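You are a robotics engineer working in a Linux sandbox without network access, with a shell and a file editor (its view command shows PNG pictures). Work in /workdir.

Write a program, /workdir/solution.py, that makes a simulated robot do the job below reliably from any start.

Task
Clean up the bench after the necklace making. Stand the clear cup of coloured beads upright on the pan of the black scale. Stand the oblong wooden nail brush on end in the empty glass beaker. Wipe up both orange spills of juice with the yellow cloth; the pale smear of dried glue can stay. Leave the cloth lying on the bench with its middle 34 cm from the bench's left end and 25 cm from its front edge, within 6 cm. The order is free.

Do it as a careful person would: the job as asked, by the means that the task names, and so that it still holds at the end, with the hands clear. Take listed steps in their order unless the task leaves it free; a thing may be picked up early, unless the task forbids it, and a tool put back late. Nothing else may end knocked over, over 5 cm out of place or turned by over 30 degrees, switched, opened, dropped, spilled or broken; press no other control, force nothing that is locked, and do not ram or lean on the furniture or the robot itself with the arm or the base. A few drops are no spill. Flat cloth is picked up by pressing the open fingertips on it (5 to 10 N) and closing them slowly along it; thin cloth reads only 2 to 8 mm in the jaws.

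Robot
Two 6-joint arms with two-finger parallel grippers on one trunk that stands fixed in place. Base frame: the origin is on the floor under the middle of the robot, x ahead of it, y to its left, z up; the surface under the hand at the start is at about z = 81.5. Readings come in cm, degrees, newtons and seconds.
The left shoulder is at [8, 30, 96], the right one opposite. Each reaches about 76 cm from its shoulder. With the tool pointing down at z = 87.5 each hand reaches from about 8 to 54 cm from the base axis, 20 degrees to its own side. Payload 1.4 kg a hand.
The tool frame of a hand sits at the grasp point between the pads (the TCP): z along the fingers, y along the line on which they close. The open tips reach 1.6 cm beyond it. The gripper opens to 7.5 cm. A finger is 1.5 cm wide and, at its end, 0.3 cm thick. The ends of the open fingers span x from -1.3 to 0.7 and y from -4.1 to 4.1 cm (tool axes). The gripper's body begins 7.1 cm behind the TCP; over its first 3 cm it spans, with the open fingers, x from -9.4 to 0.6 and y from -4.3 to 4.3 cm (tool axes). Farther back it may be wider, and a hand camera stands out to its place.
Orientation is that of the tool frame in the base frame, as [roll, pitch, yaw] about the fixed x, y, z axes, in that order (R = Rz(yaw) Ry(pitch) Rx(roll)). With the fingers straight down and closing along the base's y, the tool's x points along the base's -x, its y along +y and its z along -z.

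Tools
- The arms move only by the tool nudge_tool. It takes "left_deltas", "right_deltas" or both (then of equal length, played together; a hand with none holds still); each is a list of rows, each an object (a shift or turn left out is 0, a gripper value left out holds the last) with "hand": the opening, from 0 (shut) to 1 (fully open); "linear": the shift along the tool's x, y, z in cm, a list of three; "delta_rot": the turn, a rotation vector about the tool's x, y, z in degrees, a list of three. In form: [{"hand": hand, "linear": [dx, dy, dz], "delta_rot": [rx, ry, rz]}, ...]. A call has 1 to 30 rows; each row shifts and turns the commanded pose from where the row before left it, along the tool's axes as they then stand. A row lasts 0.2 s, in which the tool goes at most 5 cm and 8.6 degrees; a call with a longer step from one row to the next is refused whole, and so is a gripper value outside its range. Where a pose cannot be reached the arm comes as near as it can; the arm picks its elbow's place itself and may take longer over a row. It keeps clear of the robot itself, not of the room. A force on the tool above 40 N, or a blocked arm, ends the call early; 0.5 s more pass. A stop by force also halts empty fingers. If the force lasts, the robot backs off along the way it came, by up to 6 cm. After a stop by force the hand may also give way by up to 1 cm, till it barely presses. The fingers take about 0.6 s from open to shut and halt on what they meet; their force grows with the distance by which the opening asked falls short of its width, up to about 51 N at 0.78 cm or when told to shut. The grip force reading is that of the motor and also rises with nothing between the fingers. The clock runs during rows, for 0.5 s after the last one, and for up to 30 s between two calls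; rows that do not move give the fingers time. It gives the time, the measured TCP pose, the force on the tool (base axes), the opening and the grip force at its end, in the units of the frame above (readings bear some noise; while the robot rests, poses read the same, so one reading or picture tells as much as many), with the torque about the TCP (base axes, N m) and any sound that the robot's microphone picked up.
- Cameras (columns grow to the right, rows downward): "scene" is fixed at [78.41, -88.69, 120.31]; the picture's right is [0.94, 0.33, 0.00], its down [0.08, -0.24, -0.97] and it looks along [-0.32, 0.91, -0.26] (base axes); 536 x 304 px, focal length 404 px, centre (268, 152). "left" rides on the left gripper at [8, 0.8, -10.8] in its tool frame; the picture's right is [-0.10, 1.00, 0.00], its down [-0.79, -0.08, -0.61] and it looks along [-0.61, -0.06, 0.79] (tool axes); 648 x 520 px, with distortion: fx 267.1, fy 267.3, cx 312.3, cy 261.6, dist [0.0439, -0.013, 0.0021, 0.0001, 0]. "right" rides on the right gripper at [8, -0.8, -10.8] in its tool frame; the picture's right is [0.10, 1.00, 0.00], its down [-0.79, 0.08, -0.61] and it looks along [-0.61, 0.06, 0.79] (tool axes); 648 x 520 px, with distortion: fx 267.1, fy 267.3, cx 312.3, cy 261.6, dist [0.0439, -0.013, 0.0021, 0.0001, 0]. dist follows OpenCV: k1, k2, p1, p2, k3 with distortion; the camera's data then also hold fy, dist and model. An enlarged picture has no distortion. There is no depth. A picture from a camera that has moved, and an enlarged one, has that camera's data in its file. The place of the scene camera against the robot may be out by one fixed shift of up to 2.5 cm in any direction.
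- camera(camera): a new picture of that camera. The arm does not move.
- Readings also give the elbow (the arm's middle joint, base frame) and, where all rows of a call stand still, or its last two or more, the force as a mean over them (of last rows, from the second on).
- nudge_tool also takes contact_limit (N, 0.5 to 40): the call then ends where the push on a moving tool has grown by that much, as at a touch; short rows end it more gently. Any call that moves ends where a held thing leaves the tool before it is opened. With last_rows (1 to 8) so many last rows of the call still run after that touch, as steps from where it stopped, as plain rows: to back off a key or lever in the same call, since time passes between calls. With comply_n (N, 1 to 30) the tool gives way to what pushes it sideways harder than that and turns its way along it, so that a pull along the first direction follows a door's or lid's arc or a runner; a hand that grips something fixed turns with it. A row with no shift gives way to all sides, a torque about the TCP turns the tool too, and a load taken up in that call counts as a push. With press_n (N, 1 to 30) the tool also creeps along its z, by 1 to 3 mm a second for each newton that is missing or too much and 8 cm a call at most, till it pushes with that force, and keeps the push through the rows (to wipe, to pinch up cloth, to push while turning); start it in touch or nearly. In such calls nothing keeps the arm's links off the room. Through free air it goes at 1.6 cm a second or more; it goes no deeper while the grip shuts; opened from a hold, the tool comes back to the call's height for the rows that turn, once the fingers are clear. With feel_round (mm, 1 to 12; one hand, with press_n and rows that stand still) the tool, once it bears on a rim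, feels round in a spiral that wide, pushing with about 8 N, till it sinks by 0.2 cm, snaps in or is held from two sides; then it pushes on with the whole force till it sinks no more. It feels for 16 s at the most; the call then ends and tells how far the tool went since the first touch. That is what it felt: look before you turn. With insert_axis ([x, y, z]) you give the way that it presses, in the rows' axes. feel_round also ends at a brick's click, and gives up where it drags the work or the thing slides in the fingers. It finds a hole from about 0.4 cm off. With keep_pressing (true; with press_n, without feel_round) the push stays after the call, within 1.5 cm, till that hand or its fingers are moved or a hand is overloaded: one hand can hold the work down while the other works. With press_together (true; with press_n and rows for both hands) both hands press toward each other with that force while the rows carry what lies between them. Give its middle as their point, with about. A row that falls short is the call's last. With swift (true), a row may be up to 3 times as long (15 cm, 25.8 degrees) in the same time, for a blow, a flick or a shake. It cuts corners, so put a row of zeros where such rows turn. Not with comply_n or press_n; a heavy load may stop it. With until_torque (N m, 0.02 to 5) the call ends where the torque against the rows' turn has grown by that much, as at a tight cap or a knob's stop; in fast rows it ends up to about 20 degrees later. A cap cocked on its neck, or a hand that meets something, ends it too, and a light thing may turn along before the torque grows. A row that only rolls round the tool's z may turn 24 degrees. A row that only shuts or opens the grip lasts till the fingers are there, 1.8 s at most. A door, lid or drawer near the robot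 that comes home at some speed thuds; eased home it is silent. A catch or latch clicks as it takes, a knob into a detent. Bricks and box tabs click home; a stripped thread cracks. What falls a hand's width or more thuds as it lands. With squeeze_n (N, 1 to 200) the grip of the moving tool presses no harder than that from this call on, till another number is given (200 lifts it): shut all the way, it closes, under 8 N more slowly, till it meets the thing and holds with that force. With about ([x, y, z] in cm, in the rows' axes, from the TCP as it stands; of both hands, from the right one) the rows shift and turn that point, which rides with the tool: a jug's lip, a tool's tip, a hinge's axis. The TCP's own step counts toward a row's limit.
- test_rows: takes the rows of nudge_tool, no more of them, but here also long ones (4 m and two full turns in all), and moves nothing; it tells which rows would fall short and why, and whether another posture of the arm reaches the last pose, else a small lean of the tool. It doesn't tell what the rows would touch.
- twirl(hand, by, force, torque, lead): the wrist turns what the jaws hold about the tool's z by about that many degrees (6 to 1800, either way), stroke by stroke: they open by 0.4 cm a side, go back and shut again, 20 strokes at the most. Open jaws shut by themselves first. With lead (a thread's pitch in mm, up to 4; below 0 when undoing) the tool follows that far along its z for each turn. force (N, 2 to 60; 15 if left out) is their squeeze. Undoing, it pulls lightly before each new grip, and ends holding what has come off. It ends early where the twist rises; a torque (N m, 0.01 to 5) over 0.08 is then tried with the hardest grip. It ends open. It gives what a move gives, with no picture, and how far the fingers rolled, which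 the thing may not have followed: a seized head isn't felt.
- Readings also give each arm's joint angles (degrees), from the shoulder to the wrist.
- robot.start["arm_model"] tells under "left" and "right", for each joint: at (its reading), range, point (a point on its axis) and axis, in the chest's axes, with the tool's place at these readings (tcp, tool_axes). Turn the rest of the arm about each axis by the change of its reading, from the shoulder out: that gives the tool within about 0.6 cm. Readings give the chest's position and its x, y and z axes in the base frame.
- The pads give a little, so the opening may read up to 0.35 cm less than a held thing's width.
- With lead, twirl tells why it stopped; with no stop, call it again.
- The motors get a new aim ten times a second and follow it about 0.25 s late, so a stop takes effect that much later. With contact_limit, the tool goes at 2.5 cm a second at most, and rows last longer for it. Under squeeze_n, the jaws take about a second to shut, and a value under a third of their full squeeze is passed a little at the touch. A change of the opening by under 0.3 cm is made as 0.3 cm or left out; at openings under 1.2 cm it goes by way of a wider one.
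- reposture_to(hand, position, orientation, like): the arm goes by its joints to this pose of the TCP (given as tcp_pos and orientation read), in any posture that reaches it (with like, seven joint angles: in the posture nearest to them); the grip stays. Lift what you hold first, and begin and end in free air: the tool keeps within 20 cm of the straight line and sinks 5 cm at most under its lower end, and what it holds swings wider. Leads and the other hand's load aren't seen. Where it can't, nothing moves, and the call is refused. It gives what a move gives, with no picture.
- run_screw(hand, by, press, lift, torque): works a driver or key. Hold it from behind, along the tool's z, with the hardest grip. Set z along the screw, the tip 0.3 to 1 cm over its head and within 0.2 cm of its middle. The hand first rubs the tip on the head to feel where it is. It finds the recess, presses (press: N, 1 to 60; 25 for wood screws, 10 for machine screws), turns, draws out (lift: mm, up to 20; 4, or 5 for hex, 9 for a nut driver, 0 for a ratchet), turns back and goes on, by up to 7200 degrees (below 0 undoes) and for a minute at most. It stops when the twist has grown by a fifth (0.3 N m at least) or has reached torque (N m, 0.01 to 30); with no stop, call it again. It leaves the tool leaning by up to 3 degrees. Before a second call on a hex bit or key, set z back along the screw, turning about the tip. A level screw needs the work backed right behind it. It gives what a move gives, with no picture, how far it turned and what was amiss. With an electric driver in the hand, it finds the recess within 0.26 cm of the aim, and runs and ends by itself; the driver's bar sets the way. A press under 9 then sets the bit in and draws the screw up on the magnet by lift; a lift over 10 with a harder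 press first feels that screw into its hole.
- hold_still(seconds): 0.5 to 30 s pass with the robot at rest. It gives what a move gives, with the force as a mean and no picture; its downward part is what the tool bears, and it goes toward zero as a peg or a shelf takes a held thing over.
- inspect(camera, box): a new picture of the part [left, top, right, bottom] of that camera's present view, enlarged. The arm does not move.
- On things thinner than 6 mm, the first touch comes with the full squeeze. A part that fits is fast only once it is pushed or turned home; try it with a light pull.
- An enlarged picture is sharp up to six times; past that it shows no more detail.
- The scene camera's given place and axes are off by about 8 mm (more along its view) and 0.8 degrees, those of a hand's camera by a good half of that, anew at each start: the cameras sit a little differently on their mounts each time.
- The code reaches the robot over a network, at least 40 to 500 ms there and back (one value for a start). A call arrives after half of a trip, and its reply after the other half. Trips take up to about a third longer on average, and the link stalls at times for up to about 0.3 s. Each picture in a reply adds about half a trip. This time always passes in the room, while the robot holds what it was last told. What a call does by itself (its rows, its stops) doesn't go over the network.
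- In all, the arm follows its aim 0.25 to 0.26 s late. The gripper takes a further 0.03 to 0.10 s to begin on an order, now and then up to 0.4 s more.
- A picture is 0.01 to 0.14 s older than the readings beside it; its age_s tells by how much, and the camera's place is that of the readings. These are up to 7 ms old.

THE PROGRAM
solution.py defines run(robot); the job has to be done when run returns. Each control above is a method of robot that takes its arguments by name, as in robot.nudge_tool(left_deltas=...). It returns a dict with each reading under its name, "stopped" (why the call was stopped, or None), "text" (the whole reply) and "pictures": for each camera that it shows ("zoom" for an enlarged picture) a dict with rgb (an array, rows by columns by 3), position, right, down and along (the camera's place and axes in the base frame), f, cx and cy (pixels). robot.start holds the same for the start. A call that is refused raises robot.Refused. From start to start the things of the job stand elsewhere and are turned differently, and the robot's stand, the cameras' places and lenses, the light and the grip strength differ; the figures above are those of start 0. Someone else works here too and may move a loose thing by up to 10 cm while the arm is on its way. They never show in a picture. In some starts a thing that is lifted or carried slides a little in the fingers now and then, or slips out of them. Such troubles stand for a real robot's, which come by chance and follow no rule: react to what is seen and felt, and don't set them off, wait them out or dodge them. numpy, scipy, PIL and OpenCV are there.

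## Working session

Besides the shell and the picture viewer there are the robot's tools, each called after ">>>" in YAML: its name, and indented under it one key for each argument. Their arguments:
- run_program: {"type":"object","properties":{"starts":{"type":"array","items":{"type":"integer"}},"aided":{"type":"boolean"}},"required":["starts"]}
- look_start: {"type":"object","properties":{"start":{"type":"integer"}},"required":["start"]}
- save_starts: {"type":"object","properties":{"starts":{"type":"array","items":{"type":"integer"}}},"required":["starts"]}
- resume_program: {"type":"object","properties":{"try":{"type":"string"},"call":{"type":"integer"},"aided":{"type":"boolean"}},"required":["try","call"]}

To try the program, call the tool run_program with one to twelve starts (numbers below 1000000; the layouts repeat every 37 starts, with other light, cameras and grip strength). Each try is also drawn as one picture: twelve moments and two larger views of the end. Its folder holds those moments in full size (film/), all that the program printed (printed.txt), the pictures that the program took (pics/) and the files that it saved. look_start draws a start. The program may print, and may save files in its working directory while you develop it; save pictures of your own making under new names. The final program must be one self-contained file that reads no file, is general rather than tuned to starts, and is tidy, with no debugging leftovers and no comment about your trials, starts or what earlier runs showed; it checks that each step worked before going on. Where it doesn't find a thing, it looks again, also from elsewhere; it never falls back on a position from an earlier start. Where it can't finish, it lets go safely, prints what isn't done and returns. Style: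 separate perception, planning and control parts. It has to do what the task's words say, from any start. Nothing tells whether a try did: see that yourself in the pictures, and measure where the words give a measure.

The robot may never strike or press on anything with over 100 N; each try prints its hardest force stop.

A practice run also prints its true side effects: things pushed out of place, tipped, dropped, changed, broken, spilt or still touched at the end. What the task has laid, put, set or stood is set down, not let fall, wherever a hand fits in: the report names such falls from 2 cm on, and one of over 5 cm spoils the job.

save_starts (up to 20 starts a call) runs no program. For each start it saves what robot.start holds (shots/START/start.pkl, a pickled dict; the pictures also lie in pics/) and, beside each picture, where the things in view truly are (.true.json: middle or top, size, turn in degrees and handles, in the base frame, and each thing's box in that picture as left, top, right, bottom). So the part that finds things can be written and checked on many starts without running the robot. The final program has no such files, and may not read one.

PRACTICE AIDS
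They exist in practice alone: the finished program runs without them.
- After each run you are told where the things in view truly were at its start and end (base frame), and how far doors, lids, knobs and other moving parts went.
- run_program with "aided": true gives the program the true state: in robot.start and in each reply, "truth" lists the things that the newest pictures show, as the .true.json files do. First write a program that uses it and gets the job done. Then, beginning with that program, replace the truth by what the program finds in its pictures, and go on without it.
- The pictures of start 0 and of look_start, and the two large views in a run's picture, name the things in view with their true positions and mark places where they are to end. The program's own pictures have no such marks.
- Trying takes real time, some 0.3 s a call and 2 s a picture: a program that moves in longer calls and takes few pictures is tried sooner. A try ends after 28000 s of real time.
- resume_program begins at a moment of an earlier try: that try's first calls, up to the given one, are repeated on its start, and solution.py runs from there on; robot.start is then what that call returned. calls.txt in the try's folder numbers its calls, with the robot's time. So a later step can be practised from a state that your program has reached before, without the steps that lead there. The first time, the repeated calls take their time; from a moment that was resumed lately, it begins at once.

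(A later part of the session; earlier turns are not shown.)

```bash
cd /workdir && wc -l src/*.py && sed -n 1,420p src/p2b_finders.py
```

```text
  207 src/p1_geometry.py
  192 src/p2a_views.py
  471 src/p2b_finders.py
  564 src/p3_planning.py
  190 src/p4_control.py
  427 src/p5_job.py
 2051 total


# ======================================================================================
# Perception: finding the things
# ======================================================================================

def band(value, low, high, soft):
    return ramp(value, low - soft, low) * ramp(value, high + soft, high)


def is_bench(view):
    return ramp(view.saturation, 0.16, 0.10) * ramp(view.value, 0.5, 0.65)


def is_orange(view):
    """The colour shared by the juice and the wooden things."""
    return band(view.hue, 16, 32, 5) * ramp(view.saturation, 0.16, 0.34) * ramp(view.value, 0.1, 0.25)


def is_wood(view):
    """For close views, where pale bristles show beside the wood."""
    return band(view.hue, 16, 32, 5) * ramp(view.saturation, 0.25, 0.45) * ramp(view.value, 0.08, 0.2)


def is_juice(view):
    """Plywood and dried glue are yellower than this."""
    return is_orange(view) * ramp(view.hue, 34.5, 31.5)


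def is_cloth(view):
    """Yellow where it is dry, and a deeper orange than the juice where it is wet."""
    return np.maximum(band(view.hue, 37, 52, 5) * ramp(view.saturation, 0.35, 0.55),
                      band(view.hue, 24, 40, 4) * ramp(view.saturation, 0.55, 0.65))


def is_card(view):
    return band(view.hue, 328, 348, 8) * ramp(view.saturation, 0.12, 0.25) * ramp(view.value, 0.4, 0.6)


def is_black(view):
    return ramp(view.value, 0.72, 0.52) * ramp(view.saturation * view.value, 0.16, 0.10)


def is_bead(hue):
    def feature(view):
        return (band((view.hue - hue + 180) % 360, 167, 193, 8)
                * ramp(view.saturation, 0.17, 0.33) * ramp(view.value, 0.1, 0.2))
    return feature


def log_value(view):
    return np.log(view.value + 0.1)


def is_dark_line(view):
    return (ramp(cv2.morphologyEx(log_value(view), cv2.MORPH_BLACKHAT, disc(4)), 0.12, 0.45)
            * ramp(cv2.blur(view.saturation * view.value, (7, 7)), 0.3, 0.15))


def top_view(views, feature, grid, z):
    """A feature's mean over the views at the height z, near views counting more, and its weight."""
    points = grid.points(z)
    total, weight = np.zeros((2, *grid.shape), np.float32)
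    for view in views:
        pixels = view.project(points)
        share = sample(view.free, pixels) * 900 / np.sum((points - view.camera.p) ** 2, axis=-1)
        total += share * sample(feature(view), pixels)
        weight += share
    return total / (weight + 1e-3), weight


def local_mean(image, kernel):
    kernel = kernel.astype(np.float32)
    return cv2.filter2D(image, -1, kernel / kernel.sum(), borderType=cv2.BORDER_CONSTANT)


def peaks(score, grid, z, count, apart):
    """The places of the highest scores, with their cells, best first."""
    score, points = score.copy(), grid.points(z)
    for _ in range(count):
        cell = np.unravel_index(score.argmax(), score.shape)
        yield points[cell], cell
        score[level_distance(points, points[cell]) < apart] = -np.inf


def rectangles(image, grid, length, width, count):
    """Where a rectangle best fills the image's bright parts: (x, y, heading) and the score."""
    headings, scores = np.arange(0, 180, 10), []
    for angle in headings:
        local = np.abs(grid.offsets(0.6 * length + 3) @ rot(Z, angle)[:2, :2])
        beyond = np.maximum(local[..., 0] - length / 2, local[..., 1] - width / 2)
        scores.append(local_mean(image, beyond < -0.2)
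                      - 0.6 * local_mean(image, (beyond > 0.8) & (beyond < 2.2)))
    best, which = np.max(scores, axis=0), np.argmax(scores, axis=0)
    return [(np.array([*point[:2], headings[which[cell]]]), best[cell])
            for point, cell in peaks(best, grid, 0, count, width)]


def circle(radius, z=0.0, count=36):
    return radius * heading(np.arange(count) * 360 / count) + z * Z


def rounded_block(length, width, bottom, top, corner, edge):
    """Surface points of a block with rounded upright corners and rounded top and bottom edges."""
    around = heading(np.arange(16) * 22.5 + 11.25)
    centres = np.sign(around) * [length / 2 - corner, width / 2 - corner, 0]
    levels = [(edge, bottom), (0.3 * edge, bottom + 0.3 * edge), (0, bottom + edge),
              (0, top - edge), (0.3 * edge, top - 0.3 * edge), (edge, top)]
    return np.concatenate([centres + (corner - inset) * around + z * Z for inset, z in levels])


def falling_edge(profile):
    return profile[:, :-6] - profile[:, 6:]


def any_edge(profile):
    return 4 * np.abs(falling_edge(profile))


def dark_line(profile):
    wide = np.pad(profile, ((0, 0), (5, 5)), mode="edge")
    return 2.5 * (np.minimum(wide[:, :-16], wide[:, 16:]) - wide[:, 8:-8])


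OUTLINE_SAMPLES = 80


def fit_outline(view, parts, guess, spread, feature, response):
    """Moves convex parts till their outlines lie on the edges in a picture.

    `parts(values)` gives their points. Returns the values, the share of the outline in view that
    found an edge, and the share of it that was in view.
    """
    image, values = feature(view), np.array(guess, float)
    for reach in (1.1, 0.7, 0.45, 0.3):
        matches = [match_outline(view, image, points, reach, response) for points in parts(values)]
        weights = np.concatenate([match[-1] for match in matches])
        if weights.sum() < 8:
            return values, 0.0, 0.0

        def errors(trial):
            return np.concatenate([
                np.sum((view.project(blend @ points) - targets) * normals, axis=1)
                for points, (blend, targets, normals, _) in zip(parts(trial), matches)])

        noise = 0.6 + 4 * reach
        values = least_squares(lambda trial: np.append(
            weights * np.arcsinh(errors(trial) / noise * 2), (trial - guess) / spread),
            values, x_scale=spread, max_nfev=8).x
    found = weights * (np.abs(errors(values)) < 2.0)
    return values, found.mean(), len(found) / OUTLINE_SAMPLES / len(matches)


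def match_outline(view, image, points, reach, response):
    """For spots along a convex part's outline, the strongest edge within `reach` cm across it."""
    pixels = view.project(points)
    hull = cv2.convexHull(pixels.astype(np.float32), returnPoints=False)[:, 0]
    sides = pixels[np.roll(hull, -1)] - pixels[hull]
    run = np.append(0, np.cumsum(np.linalg.norm(sides, axis=1) + 1e-6))
    position = np.interp(np.linspace(0, run[-1], OUTLINE_SAMPLES, endpoint=False), run,
                         np.arange(len(run)))
    side, part = position.astype(int), (position % 1)[:, None]
    pick = np.eye(len(points))
    blend = (1 - part) * pick[hull[side]] + part * pick[np.roll(hull, -1)[side]]
    spots, normals = view.project(blend @ points), unit(sides[side, ::-1] * [1, -1] + 1e-9)
    width = max(reach * view.matrix[0, 0] / np.linalg.norm(points.mean(axis=0) - view.camera.p), 2.5)
    steps = np.arange(-int(2 * width) - 3, int(2 * width) + 4) / 2
    across = spots[:, None] + steps[:, None] * normals[:, None]
    strength = response(sample(image, across))
    best = (strength * np.exp(-0.5 * (steps[3:-3] / width) ** 2)).argmax(axis=1)
    targets = spots + steps[3 + best, None] * normals
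    weights = ramp(strength[np.arange(len(best)), best], 0.1, 0.4)
    seen = sample(view.free, across).min(axis=1) > 0.5
    return blend[seen], targets[seen], normals[seen], weights[seen]


def on_bench(values):
    """The pose of a thing from x, y, heading and, if given, a rise over the bench's given height."""
    rise = values[3] if len(values) > 3 else 0.0
    return Pose(at_height(values, BENCH_Z + rise), rot(Z, values[2]))


def clearest(views, point, reach, count=3):
    """The views that show the surroundings of a point largest and least hidden."""
    around = point + np.concatenate([circle(reach, count=12), circle(reach / 2, count=6)])
    return sorted(views, key=lambda view: -view.sees(around).mean() ** 3
                  / np.linalg.norm(point - view.camera.p))[:count]


def find_bench(views, grid):
    """The x of the bench's front edge and the y of its left end."""
    bare, weight = top_view(views, is_bench, grid, BENCH_Z)
    seen = (weight > 0.05).astype(np.float32)

    def step(rows, axis, sense):
        profile = (bare * seen)[rows].sum(axis=1 - axis) / (seen[rows].sum(axis=1 - axis) + 5)
        known = seen[rows].sum(axis=1 - axis) > 10
        cells = int(3 / grid.cell)
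        ahead = np.convolve(profile, np.repeat([sense, -sense], cells) / cells, "same")
        ahead *= np.convolve(known, np.ones(2 * cells), "same") == 2 * cells
        strong = np.flatnonzero(ahead > max(0.35, 0.6 * ahead.max()))
        if not len(strong):
            return None
        outermost = strong[0] if sense > 0 else strong[-1]
        near = np.arange(len(ahead))[max(outermost - cells, 0):outermost + cells]
        return near[ahead[near].argmax()] - 0.5

    front = step(slice(None), 0, 1)
    if front is None:
        return None
    left = step(slice(int(front + 1 / grid.cell), int(front + 30 / grid.cell)), 1, -1)
    return None if left is None else grid.place([front, left], BENCH_Z)


def find_scale(views, grid):
    """The pose of the scale; its x runs along the long side, away from the display."""
    black, _ = top_view(views, is_black, grid, BENCH_Z + SCALE_HEIGHT)
    (guess, score), = rectangles(black, grid, SCALE_LENGTH, SCALE_WIDTH, 1)
    if score < 0.5:
        return None
    body = rounded_block(SCALE_LENGTH, SCALE_WIDTH, 0, SCALE_HEIGHT, 1.5, 0.1)
    fits = [fit_outline(view, lambda v: [on_bench(v).apply(body)], guess, np.array([1.0, 1.0, 6.0]),
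                        is_black, falling_edge) for view in clearest(views, on_bench(guess).p, 11)]
    good = [values for values, found, seen in fits if found > 0.45 and seen > 0.5]
    if not good:
        return None
    values = np.median(good, axis=0)
    ends = [[(sign * x, y, 0) for x in (6.5, 7.5, 8.5, 9.5) for y in (-2, -1, 0, 1, 2)]
            for sign in (1, -1)]
    ahead, behind = grid.read(black, on_bench(values).apply(ends)).mean(axis=1)
    return on_bench(values + [0, 0, 180 * (ahead < behind)])


def scale_is_at(view, scale):
    """Whether each side of the scale that is in view has black within it and none beyond."""
    half, black = np.array([SCALE_LENGTH, SCALE_WIDTH, 0]) / 2, is_black(view)
    for outward in (X, Y, -X, -Y):
        side = half * (outward + np.outer(np.linspace(-0.8, 0.8, 17), np.cross(Z, outward)))
        pairs = scale.apply([side + step * outward + SCALE_HEIGHT * Z for step in (-3, 3)])
        within, beyond = sample(black, view.project(pairs))
        seen = view.sees(pairs).min(axis=0) > 0.5
        if seen.sum() > 5 and np.mean((within - beyond)[seen]) < 0.25:
            return False
    return True


def find_cup(views, grid, floor=BENCH_Z):
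    """The middle of the cup's foot: where red, yellow and blue beads lie side by side."""
    level = floor + 0.7 * BEAD_LEVEL
    within = np.linalg.norm(grid.offsets(3), axis=-1) < 3
    colours = [top_view(views, is_bead(hue), grid, level)[0] for hue in (0, 48, 220)]
    score = np.cbrt(np.prod([local_mean(c, within).clip(0, 0.12) for c in colours], axis=0))
    (point, cell), = peaks(score, grid, level, 1, 0)
    if score[cell] < 0.055:
        return None
    points = grid.points(level)
    for _ in range(3):
        weight = np.sum(colours, axis=0) * (level_distance(points, point) < 4)
        point = np.tensordot(weight, points, 2) / weight.sum()
    rim = circle(CUP_RIM_RADIUS - 0.07, CUP_HEIGHT)
    wall = np.concatenate([circle(CUP_FOOT_RADIUS, 0.1), rim])
    values, _, _ = fit_outline(
        clearest(views, point + 3 * Z, 4)[0],
        lambda v: [at_height(v, floor) + part for part in (wall, rim)],
        point[:2], np.array([0.3, 0.3]), log_value, any_edge)
    return at_height(values, floor)


BEAKER_RIM = circle(BEAKER_RADIUS - 0.03)


def find_beaker(views, grid, cup=None):
    """The middle of the beaker's dark rim. Its height is judged from its size in the picture."""
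    beside = np.abs(np.linalg.norm(grid.offsets(5.5), axis=-1) - BEAKER_RADIUS)
    for z in BENCH_Z + BEAKER_HEIGHT + np.array([0, 1.2, -1.2]):
        dark = cv2.dilate(top_view(views, is_dark_line, grid, z)[0], disc(0.4 / grid.cell))
        score = local_mean(dark, beside < 0.25) - local_mean(dark, np.abs(beside - 1.4) < 0.3)
        if cup is not None:
            score[level_distance(grid.points(z), cup) < 4] = 0
        for point, _ in peaks(score, grid, z, 3, 2):
            for view in clearest(views, point, 4):
                middle, found, seen = fit_outline(view, lambda v: [v + BEAKER_RIM], point,
                                                  np.array([1.0, 1.0, 0.25]), log_value, dark_line)
                if found > 0.4 and seen > 0.6 and np.linalg.norm(middle - point) < 2:
                    return middle
    return None


def beaker_is_at(view, beaker):
    """Whether the part of the rim that should be in view shows as a dark line."""
    *_, found = match_outline(view, log_value(view), beaker + BEAKER_RIM, 0.6, dark_line)
    return len(found) < 6 or found.mean() > 0.42


def shows_wood_in(views, beaker):
    """Whether the views agree that the end of something wooden stands within the beaker's rim."""
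    grid = Grid.around(beaker, BEAKER_RADIUS, 0.2)
    wood, _ = top_view(clearest(views, beaker, 4, 4), is_orange, grid, beaker[2] - 0.8)
    end = local_mean(wood, np.linalg.norm(grid.offsets(0.8), axis=-1) < 0.8)
    return end[level_distance(grid.points(0), beaker) < BEAKER_RADIUS - 0.7].max() > 0.7


BRUSH_WOOD = rounded_block(BRUSH_LENGTH, BRUSH_WIDTH, BRUSH_HEIGHT / 2 - BRUSH_BLOCK,
                           BRUSH_HEIGHT / 2, 1.3, 0.4)
BRUSH_BODY = rounded_block(BRUSH_LENGTH, BRUSH_WIDTH, -BRUSH_HEIGHT / 2, BRUSH_HEIGHT / 2, 1.3, 0.4)


def find_lying_brush(views, grid):
    """The pose of the lying brush: its middle, with x along it and z out of its wooden back."""
    def lying(values, roll):
        return on_bench(values).times(Pose(BRUSH_HEIGHT / 2 * Z, rot(X, roll)))

    wood, _ = top_view(views, is_orange, grid, BENCH_Z + 2.2)
    guesses = [(guess, view) for guess, score in rectangles(wood, grid, BRUSH_LENGTH, BRUSH_WIDTH, 3)
               if score > 0.3 for view in clearest(views, lying(guess, 0).p, 6, 2)]
    best, best_share = None, 0.55
    for roll in (0, 90, -90, 180):
        for guess, view in guesses:
            values, found, seen = fit_outline(
                view, lambda v: [lying(v, roll).apply(BRUSH_WOOD)], np.append(guess, 0),
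                np.array([1.0, 1.0, 15.0, 0.15]), is_orange, falling_edge)
            share = found * min(seen / 0.7, 1) - 0.1 * (roll != 0)
            if share > best_share and abs(values[3]) < 1.2:
                best, best_share = lying(values[:3], roll), share
        if best_share > 0.75:
            break
    return best


def wooden_columns(views, grid, levels, count):
    """Places where wood shows from every side within each (height, radius) of `levels`."""
    score = np.mean([local_mean(top_view(views, is_orange, grid, BENCH_Z + z)[0],
                                np.linalg.norm(grid.offsets(radius), axis=-1) < radius)
                     for z, radius in levels], axis=0)
    return [point for point, cell in peaks(score, grid, BENCH_Z, count, 2.0) if score[cell] > 0.7]


def bare_back_share(views, brush):
    """How much more plain wood the views show on the brush's back than on its bristle side."""
    face = np.array([(x, y, 0) for x in np.linspace(-3.3, 3.3, 12) for y in (-0.7, 0, 0.7)])
    shares = []
    for sense, z in ((1, BRUSH_HEIGHT / 2), (-1, BRUSH_HEIGHT / 2 - BRUSH_BLOCK)):
        points = brush.apply(face + z * Z)
        weights = [view.sees(points) * max(sense * unit(brush.local(view.camera.p))[2], 0) ** 2
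                   for view in views]
        wood = [sample(is_wood(view), view.project(points)) for view in views]
        shares.append((np.sum(np.multiply(weights, wood)) + 0.7) / (np.sum(weights) + 1))
    return shares[0] - shares[1]


def find_standing_brush(views, grid):
    """The pose of the brush, with x up, if it stands on end: upright or propped on its bristles."""
    def standing(values):
        x, y, yaw, lean, rise = values
        axes = rot(Z, yaw) @ rot(Y, lean - 90)
        upper_part = np.array([x, y, BENCH_Z + 7 + rise])
        return Pose(upper_part - axes @ [2.2, 0, BRUSH_WOOD[:, 2].mean()], axes)

    fits = [fit_outline(view, lambda v: [standing(v).apply(BRUSH_WOOD)], [*spot[:2], yaw, 15, 0],
                        np.array([1.0, 1.0, 20.0, 8.0, 0.15]), is_orange, falling_edge)
            for spot in wooden_columns(views, grid, ((8.3, 0.8), (7, 0.8), (5.7, 0.8)), 3)
            for view in clearest(views, spot + 5 * Z, 4, 2) for yaw in range(0, 360, 60)]
    fits = [(found * min(seen / 0.7, 1), values) for values, found, seen in fits]
    share, values = max(fits, key=lambda fit: fit[0], default=(0, None))
    if share < 0.7:
        return None
    if values[3] / 25 + bare_back_share(views, standing(values)) < 0:
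        values = values * [1, 1, 1, -1, 1] + [0, 0, 180, 0, 0]
    return standing(values)


def wood_share(views, brush):
    """How much of the core of the brush's block shows as wood, in all views together."""
    core = brush.apply(BRUSH_WOOD * [0.8, 0.6, 0.3] + 0.7 * BRUSH_WOOD[:, 2].mean() * Z)
    seen = np.array([view.sees(core) for view in views])
    wood = np.array([sample(is_orange(view), view.project(core)) for view in views])
    return np.sum(seen * wood) / (seen.sum() + 1)


def find_brush(views, grid):
    """The pose of the brush, lying or standing. One view can mistake these, but not all of them."""
    poses = [find(views, grid) for find in (find_lying_brush, find_standing_brush)]
    return max((pose for pose in poses if pose is not None),
               key=lambda pose: wood_share(views, pose), default=None)


def find_held_brush(view, expected, wood):
    """The pose in the tool frame that fits the points `wood`, near the expected one, or None."""
    grasp = expected.inverse()

    def held(values):
        return Pose(grasp.p + values[:3],
                    grasp.R @ Rotation.from_rotvec(values[3:], degrees=True).as_matrix()).inverse()

    upward = grasp.R @ unit(view.tool.R[2] * [1, 0, 1])
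    fits = [fit_outline(view, lambda v: [view.tool.apply(held(v).apply(wood))],
                        np.append(slide * upward, swing * Y),
                        np.array([0.5, 0.1, 0.5, 0.7, 5.0, 0.7]), is_wood, falling_edge)
            for swing in (0, 12, -12) for slide in (0, 1, 2)]
    shares = [found * min(seen / 0.4, 1) for _, found, seen in fits]
    first = next(i for i, share in enumerate(shares) if share > max(shares) - 0.06)
    return held(fits[first][0]) if shares[first] > 0.55 else None


def find_stamp(views, grid):
    """The pose of the stamp, which shows by its wooden knob."""
    knobs = wooden_columns(views, grid, ((6.3, 1.6), (4.8, 1.1), (3.3, 0.7)), 1)
    if not knobs:
        return None
    knob = knobs[0]
    near = Grid.around(knob, 8, 0.25)
    foot = cv2.erode(top_view(views, is_orange, near, BENCH_Z + STAMP_FOOT[2])[0], disc(1))
    headings = np.arange(0, 180, 15)
    spots = np.array([(x, y, 0) for x in (-2.6, -2, 2, 2.6) for y in (-0.8, 0, 0.8)])
    cover = [near.read(foot, knob + spots @ rot(Z, angle).T).mean() for angle in headings]
    return on_bench([*knob[:2], headings[np.argmax(cover)]])


def patches(mask, grid):
    """The connected patches of a mask in a top view, as arrays of points, largest first."""
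```

```bash
cd /workdir && cat src/p2a_views.py && cat dev/beaktest.py && cat dev/beakset.py
```

```text
# ======================================================================================
# Perception: pictures and where they were taken from
# ======================================================================================

def sample(image, pixels):
    """Bilinear values of an image at pixel positions (..., 2)."""
    flat = np.asarray(pixels, np.float32).reshape(-1, 2)
    padded = np.resize(flat, (len(flat) // 1000 + 1, 1000, 2))
    values = cv2.remap(image, padded, None, cv2.INTER_LINEAR).reshape(-1, *image.shape[2:])
    return values[:len(flat)].reshape(*pixels.shape[:-1], *image.shape[2:])


def disc(radius):
    return cv2.getStructuringElement(cv2.MORPH_ELLIPSE, (2 * int(radius) + 1,) * 2)


def ramp(value, zero, one):
    return np.clip((value - zero) / (one - zero), 0, 1).astype(np.float32)


class View:
    """One picture of a hand camera. Its place follows the present calibration of its arm."""

    def __init__(self, picture, model, joints, opening):
        self.model, self.joints, self.opening = model, joints, opening
        self.rgb = picture["rgb"]
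        self.hand = [*finger_corners(opening), GRIPPER_BODY]
        self.matrix = np.array([[picture["f"], 0, picture["cx"]],
                                [0, picture.get("fy", picture["f"]), picture["cy"]], [0, 0, 1]])
        self.distortion = np.array(picture.get("dist", np.zeros(5)), float)
        axes = Rotation.from_matrix(np.transpose([picture[k] for k in ("right", "down", "along")]))
        self.mount = model.read_pose(joints).inverse().times(
            Pose(np.array(picture["position"]), axes.as_matrix()))
        self.relocate()
        self.lines = self.straight_edges()

    def relocate(self):
        self.tool = self.model.true_pose(self.joints)
        self.camera = self.tool.times(self.mount.shifted(self.model.camera_shift))
        self.free = 1 - self.silhouette([self.tool.apply(part) for part in self.hand], 5)
        self.balanced = (self.rgb / self.model.grey).astype(np.float32)
        self.hue, self.saturation, self.value = cv2.split(
            cv2.cvtColor(cv2.GaussianBlur(self.balanced, (0, 0), 0.7), cv2.COLOR_RGB2HSV))

    def sees(self, points):
        return sample(self.free, self.project(points))

    def project(self, points):
        local = self.camera.local(points)
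        depth = np.maximum(local[..., 2], 1e-3)
        x, y = np.clip(local[..., 0] / depth, -9, 9), np.clip(local[..., 1] / depth, -9, 9)
        r2 = np.minimum(x * x + y * y, 3.5)
        k1, k2, p1, p2, k3 = self.distortion
        gain = 1 + r2 * (k1 + r2 * (k2 + r2 * k3))
        return np.stack([x * gain + 2 * p1 * x * y + p2 * (r2 + 2 * x * x),
                         y * gain + 2 * p2 * x * y + p1 * (r2 + 2 * y * y)],
                        axis=-1) * np.diag(self.matrix)[:2] + self.matrix[:2, 2]

    def rays(self, pixels):
        """Unit lines of sight in the camera's axes."""
        flat = cv2.undistortPoints(np.reshape(pixels, (-1, 1, 2)).astype(float),
                                   self.matrix, self.distortion)
        return unit(np.insert(flat, 2, 1, axis=-1)).reshape(*np.shape(pixels)[:-1], 3)

    def onto(self, pixels, z):
        """Where the lines of sight meet the height z; NaN where they do not."""
        rays = self.rays(pixels) @ self.camera.R.T
        fall = np.where(rays[..., 2:] < -0.05, rays[..., 2:], np.nan)
        return self.camera.p + rays * (z - self.camera.p[2]) / fall

    def silhouette(self, parts, margin):
        """Mask of convex parts, each given by its corners, widened by `margin` pixels."""
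        mask = np.zeros(self.rgb.shape[:2], np.uint8)
        for corners in parts:
            if self.camera.local(corners)[:, 2].min() > 0.5:
                cv2.fillConvexPoly(mask, cv2.convexHull(self.project(corners).astype(np.int32)), 1)
        return cv2.dilate(mask, disc(margin)).astype(np.float32)

    def straight_edges(self):
        """End pixels of the long straight edges, without those of the hand and the cloth."""
        grey = (255 * (cv2.cvtColor(self.rgb, cv2.COLOR_RGB2GRAY) / 255) ** 0.7).astype(np.uint8)
        found = cv2.createLineSegmentDetector().detect(grey)[0]
        ends = np.zeros((0, 2, 2)) if found is None else found.reshape(-1, 2, 2).astype(float)
        yellow = cv2.inRange(cv2.cvtColor(self.rgb, cv2.COLOR_RGB2HSV), (17, 140, 50), (29, 255, 255))
        usable = cv2.erode(self.free, disc(10)) * (cv2.dilate(yellow, disc(3)) == 0)
        along = np.linspace(ends[:, 0], ends[:, 1], 7, axis=1)
        return ends[(np.linalg.norm(ends[:, 0] - ends[:, 1], axis=1) > 18)
                    & (sample(usable, along).mean(axis=1) > 0.7)]


def hide(views, parts):
    """Leaves convex parts out of all later searches in these pictures."""
    for view in views:
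        view.free = view.free * (1 - view.silhouette(parts, 5))


def calibrate_joints(model, views):
    """Finds an arm's joint offsets: the room's edges must run along the base frame's axes."""
    owner = np.concatenate([np.full(len(view.lines), i) for i, view in enumerate(views)])
    rays = np.concatenate([view.rays(view.lines) @ view.mount.R.T for view in views])
    length = np.concatenate([np.linalg.norm(np.diff(view.lines, axis=1)[:, 0], axis=1)
                             for view in views])
    normals, middles = unit(np.cross(rays[:, 0], rays[:, 1])), unit(rays.sum(axis=1))
    joints = np.array([view.joints for view in views])
    noise = np.radians(0.3) + 0.5 / length
    spread = np.array([1.0, 3.0, 1.5, 3.5])

    def misfit(guess):
        axes = model.read_pose(joints + np.insert(guess, 1, [0, 0])).R[owner]
        slant = np.einsum("nij,nj->ni", axes, normals)
        aside = np.sqrt(np.maximum(1 - np.einsum("nij,nj->ni", axes, middles) ** 2, 0.04))
        return np.abs(slant / aside).min(axis=1)

    def residuals(guess, width):
        error = misfit(guess) / (noise + np.radians(width))
        return np.append(2 * np.sqrt(1 - np.exp(-error ** 2 / 4) + 1e-9), guess / spread)

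    grid = [np.array([0, pitch, 0, roll], float)
            for pitch in np.arange(-7.5, 8, 1.5) for roll in np.arange(-9, 10, 1.5)]
    guess = min(grid, key=lambda g: np.sum(residuals(g, 1.2) ** 2))
    for width in (1.0, 0.4, 0.0):
        guess = least_squares(residuals, guess, args=(width,), max_nfev=30).x
    model.set_offset(np.insert(guess, 1, [0, 0]))
    for view in views:
        view.relocate()


def calibrate_mount(model, views):
    """Finds where the camera sits on the open hand, from the fingertips in its pictures."""
    brightest = np.max([cv2.GaussianBlur(view.rgb.max(axis=2), (3, 3), 0) for view in views], axis=0)
    view = views[-1]
    tips = np.array([(0.5, side * (view.opening / 2 + 0.2), 1.57) for side in (-1, 1)])
    seen = []
    for column, row in view.project(view.tool.apply(tips)).astype(int):
        patch = brightest[row - 30:row + 45, column - 35:column + 35]
        dark = patch < (np.percentile(patch, 3) + np.median(patch[:10])) / 2
        _, labels, stats, _ = cv2.connectedComponentsWithStats(dark.astype(np.uint8))
        if len(stats) < 2:
            return
        rows, columns = np.nonzero(labels == 1 + stats[1:, cv2.CC_STAT_AREA].argmax())
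        end = rows <= rows.min() + 1
        seen.append((columns[end].mean() + column - 35, rows.min() - 0.5 + row - 30))

    def residuals(shift):
        error = view.project(view.tool.apply(tips + model.camera_shift - shift)) - seen
        return np.append(error / 0.7, shift / 0.4)

    fit = least_squares(residuals, np.zeros(3))
    if np.abs(fit.fun).max() < 5:
        model.camera_shift = fit.x
    for view in views:
        view.relocate()


def calibrate_colour(model, views):
    """Takes the bare bench top as the camera's neutral grey."""
    spots = Grid((24, -60), (60, 60), 1.0).points(BENCH_Z)
    colours = np.concatenate([sample(view.rgb, view.project(spots))[view.sees(spots) > 0.5]
                              for view in views]).astype(float)
    colours = colours[(colours.min(axis=1) > 0.78 * colours.max(axis=1)) & (colours[:, 1] > 70)]
    model.grey = np.median(colours, axis=0)
    for view in views:
        view.relocate()


class Grid:
    """A top view of a rectangle of the bench; rows run along x and columns along y."""

    def __init__(self, low, high, cell):
        self.low, self.cell = np.array(low[:2], float), cell
        self.shape = tuple(np.ceil((np.array(high[:2]) - self.low) / cell).astype(int))

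    @classmethod
    def around(cls, points, reach, cell):
        points = np.atleast_2d(points)
        return cls(points.min(axis=0) - reach, points.max(axis=0) + reach, cell)

    def place(self, cells, z):
        return np.insert(self.low + np.asarray(cells) * self.cell, 2, z, axis=-1)

    def points(self, z):
        return self.place(np.moveaxis(np.indices(self.shape), 0, -1), z)

    def read(self, image, points):
        return sample(image, ((points[..., :2] - self.low) / self.cell)[..., ::-1])

    def offsets(self, reach):
        """Level offsets of the cells of a square kernel from its middle."""
        count = int(reach / self.cell) + 1
        return (np.moveaxis(np.indices((2 * count + 1,) * 2), 0, -1) - count) * self.cell
"""beaktest.py KINDS [runs..] : the beaker finder on the cached views; prints the doubtful ones"""
import sys,warnings,re,gc; sys.path.insert(0,'/workdir/dev'); warnings.simplefilter('ignore')
from load import *
S=parts(); kinds=sys.argv[1].split(','); err={k:[] for k in kinds}
def each():
  for f in sorted(glob.glob('/tmp/bk/*.pkl')):
    run=os.path.basename(f)[:-4]; n=int(run.split('start')[1])
    if sys.argv[2:] and not any(run.endswith(a) for a in sys.argv[2:]): continue
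    M,sets,pics,pushed=pickle.load(open(f,'rb')); T=truth(n); sh=shift(n); true=np.array([*T['lab beaker']['centre'][:2],91.])
    for kind,cs in sets:
        if kind not in kinds or pushed and kind!='first': continue
        views=[S.View({**p,'rgb':cv2.imdecode(p['rgb'],1)},M[s],j,o) for p,s,j,o in (pics[c] for c in cs)]
        if kind in('peek','hover'):
            v=views[0]; v.free=v.free*(1-cv2.dilate((cv2.morphologyEx(S.is_orange(v),cv2.MORPH_OPEN,S.disc(8))>.5).astype(np.float32),S.disc(6)))
        yield run,kind,cs[-1],views,true,sh,np.array(T['bead cup']['centre']) if kind=='first' else np.array([60.5,-23,83])+sh
if __name__=='__main__':
  for run,kind,c,views,true,sh,cup in each():
    grid=S.Grid((19+sh[0],-62),(82,41+sh[1]),.3) if len(views)>1 else S.Grid.around(true,16,.2)
    m=S.find_beaker(views,grid,cup); e=None if m is None else (m-true).round(1)
    if e is None or np.linalg.norm(e[:2])>1.3: print(run,kind,c,e,flush=True)
    if e is not None: err[kind].append(np.linalg.norm(e[:2]))
  for k,e in err.items(): print(k,len(e),'median',np.median(e).round(2),'90%',np.percentile(e,90).round(2))
"""beakset.py runs.. : caches the views in which the beaker was sought (surveys, peeks, hovers) in /tmp/bk"""
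import sys,warnings,re,gc; sys.path.insert(0,'/workdir/dev'); warnings.simplefilter('ignore')
from load import *
S=parts()
for d in sys.argv[1:]:
    run=os.path.basename(d)
    if os.path.exists(f'/tmp/bk/{run}.pkl'): continue
    log=open(d+'/out.txt').read(); M=V=None; gc.collect()
    M,V=calibrated(S,run,keep=lambda i,k:False,limit=38); V=None
    L=load(run,decode=False); pics={}; last=L[0][2]
    for i,(n,k,r) in enumerate(L):
        if 'time' in r: last=r
        for c,p in r.get('pictures',{}).items():
            if c in M and i: pics[i]=(p,c,np.delete(last[c+'_joint angles'],2),last[c+'_gripper_width'])
    sets=[('peek',[int(c)]) for c in re.findall(r'\[(\d+) \d+s\] beaker (?:\[.*\]|not seen) 1\n',log) if int(c) in pics]
    sets+=[('hover',[int(c)]) for c in re.findall(r'\[(\d+) \d+s\] rim share',log)]
    sv=[int(c) for c in re.findall(r'\[(\d+) \d+s\] survey:',log)]
    sets+=[(k,[i for i in sorted(pics) if i<=c][-16:]) for k,c in (('first',sv[0]),('last',sv[-1]))]
    pickle.dump((M,sets,{i:pics[i] for _,s in sets for i in s},'push' in log),open(f'/tmp/bk/{run}.pkl','wb'))
```

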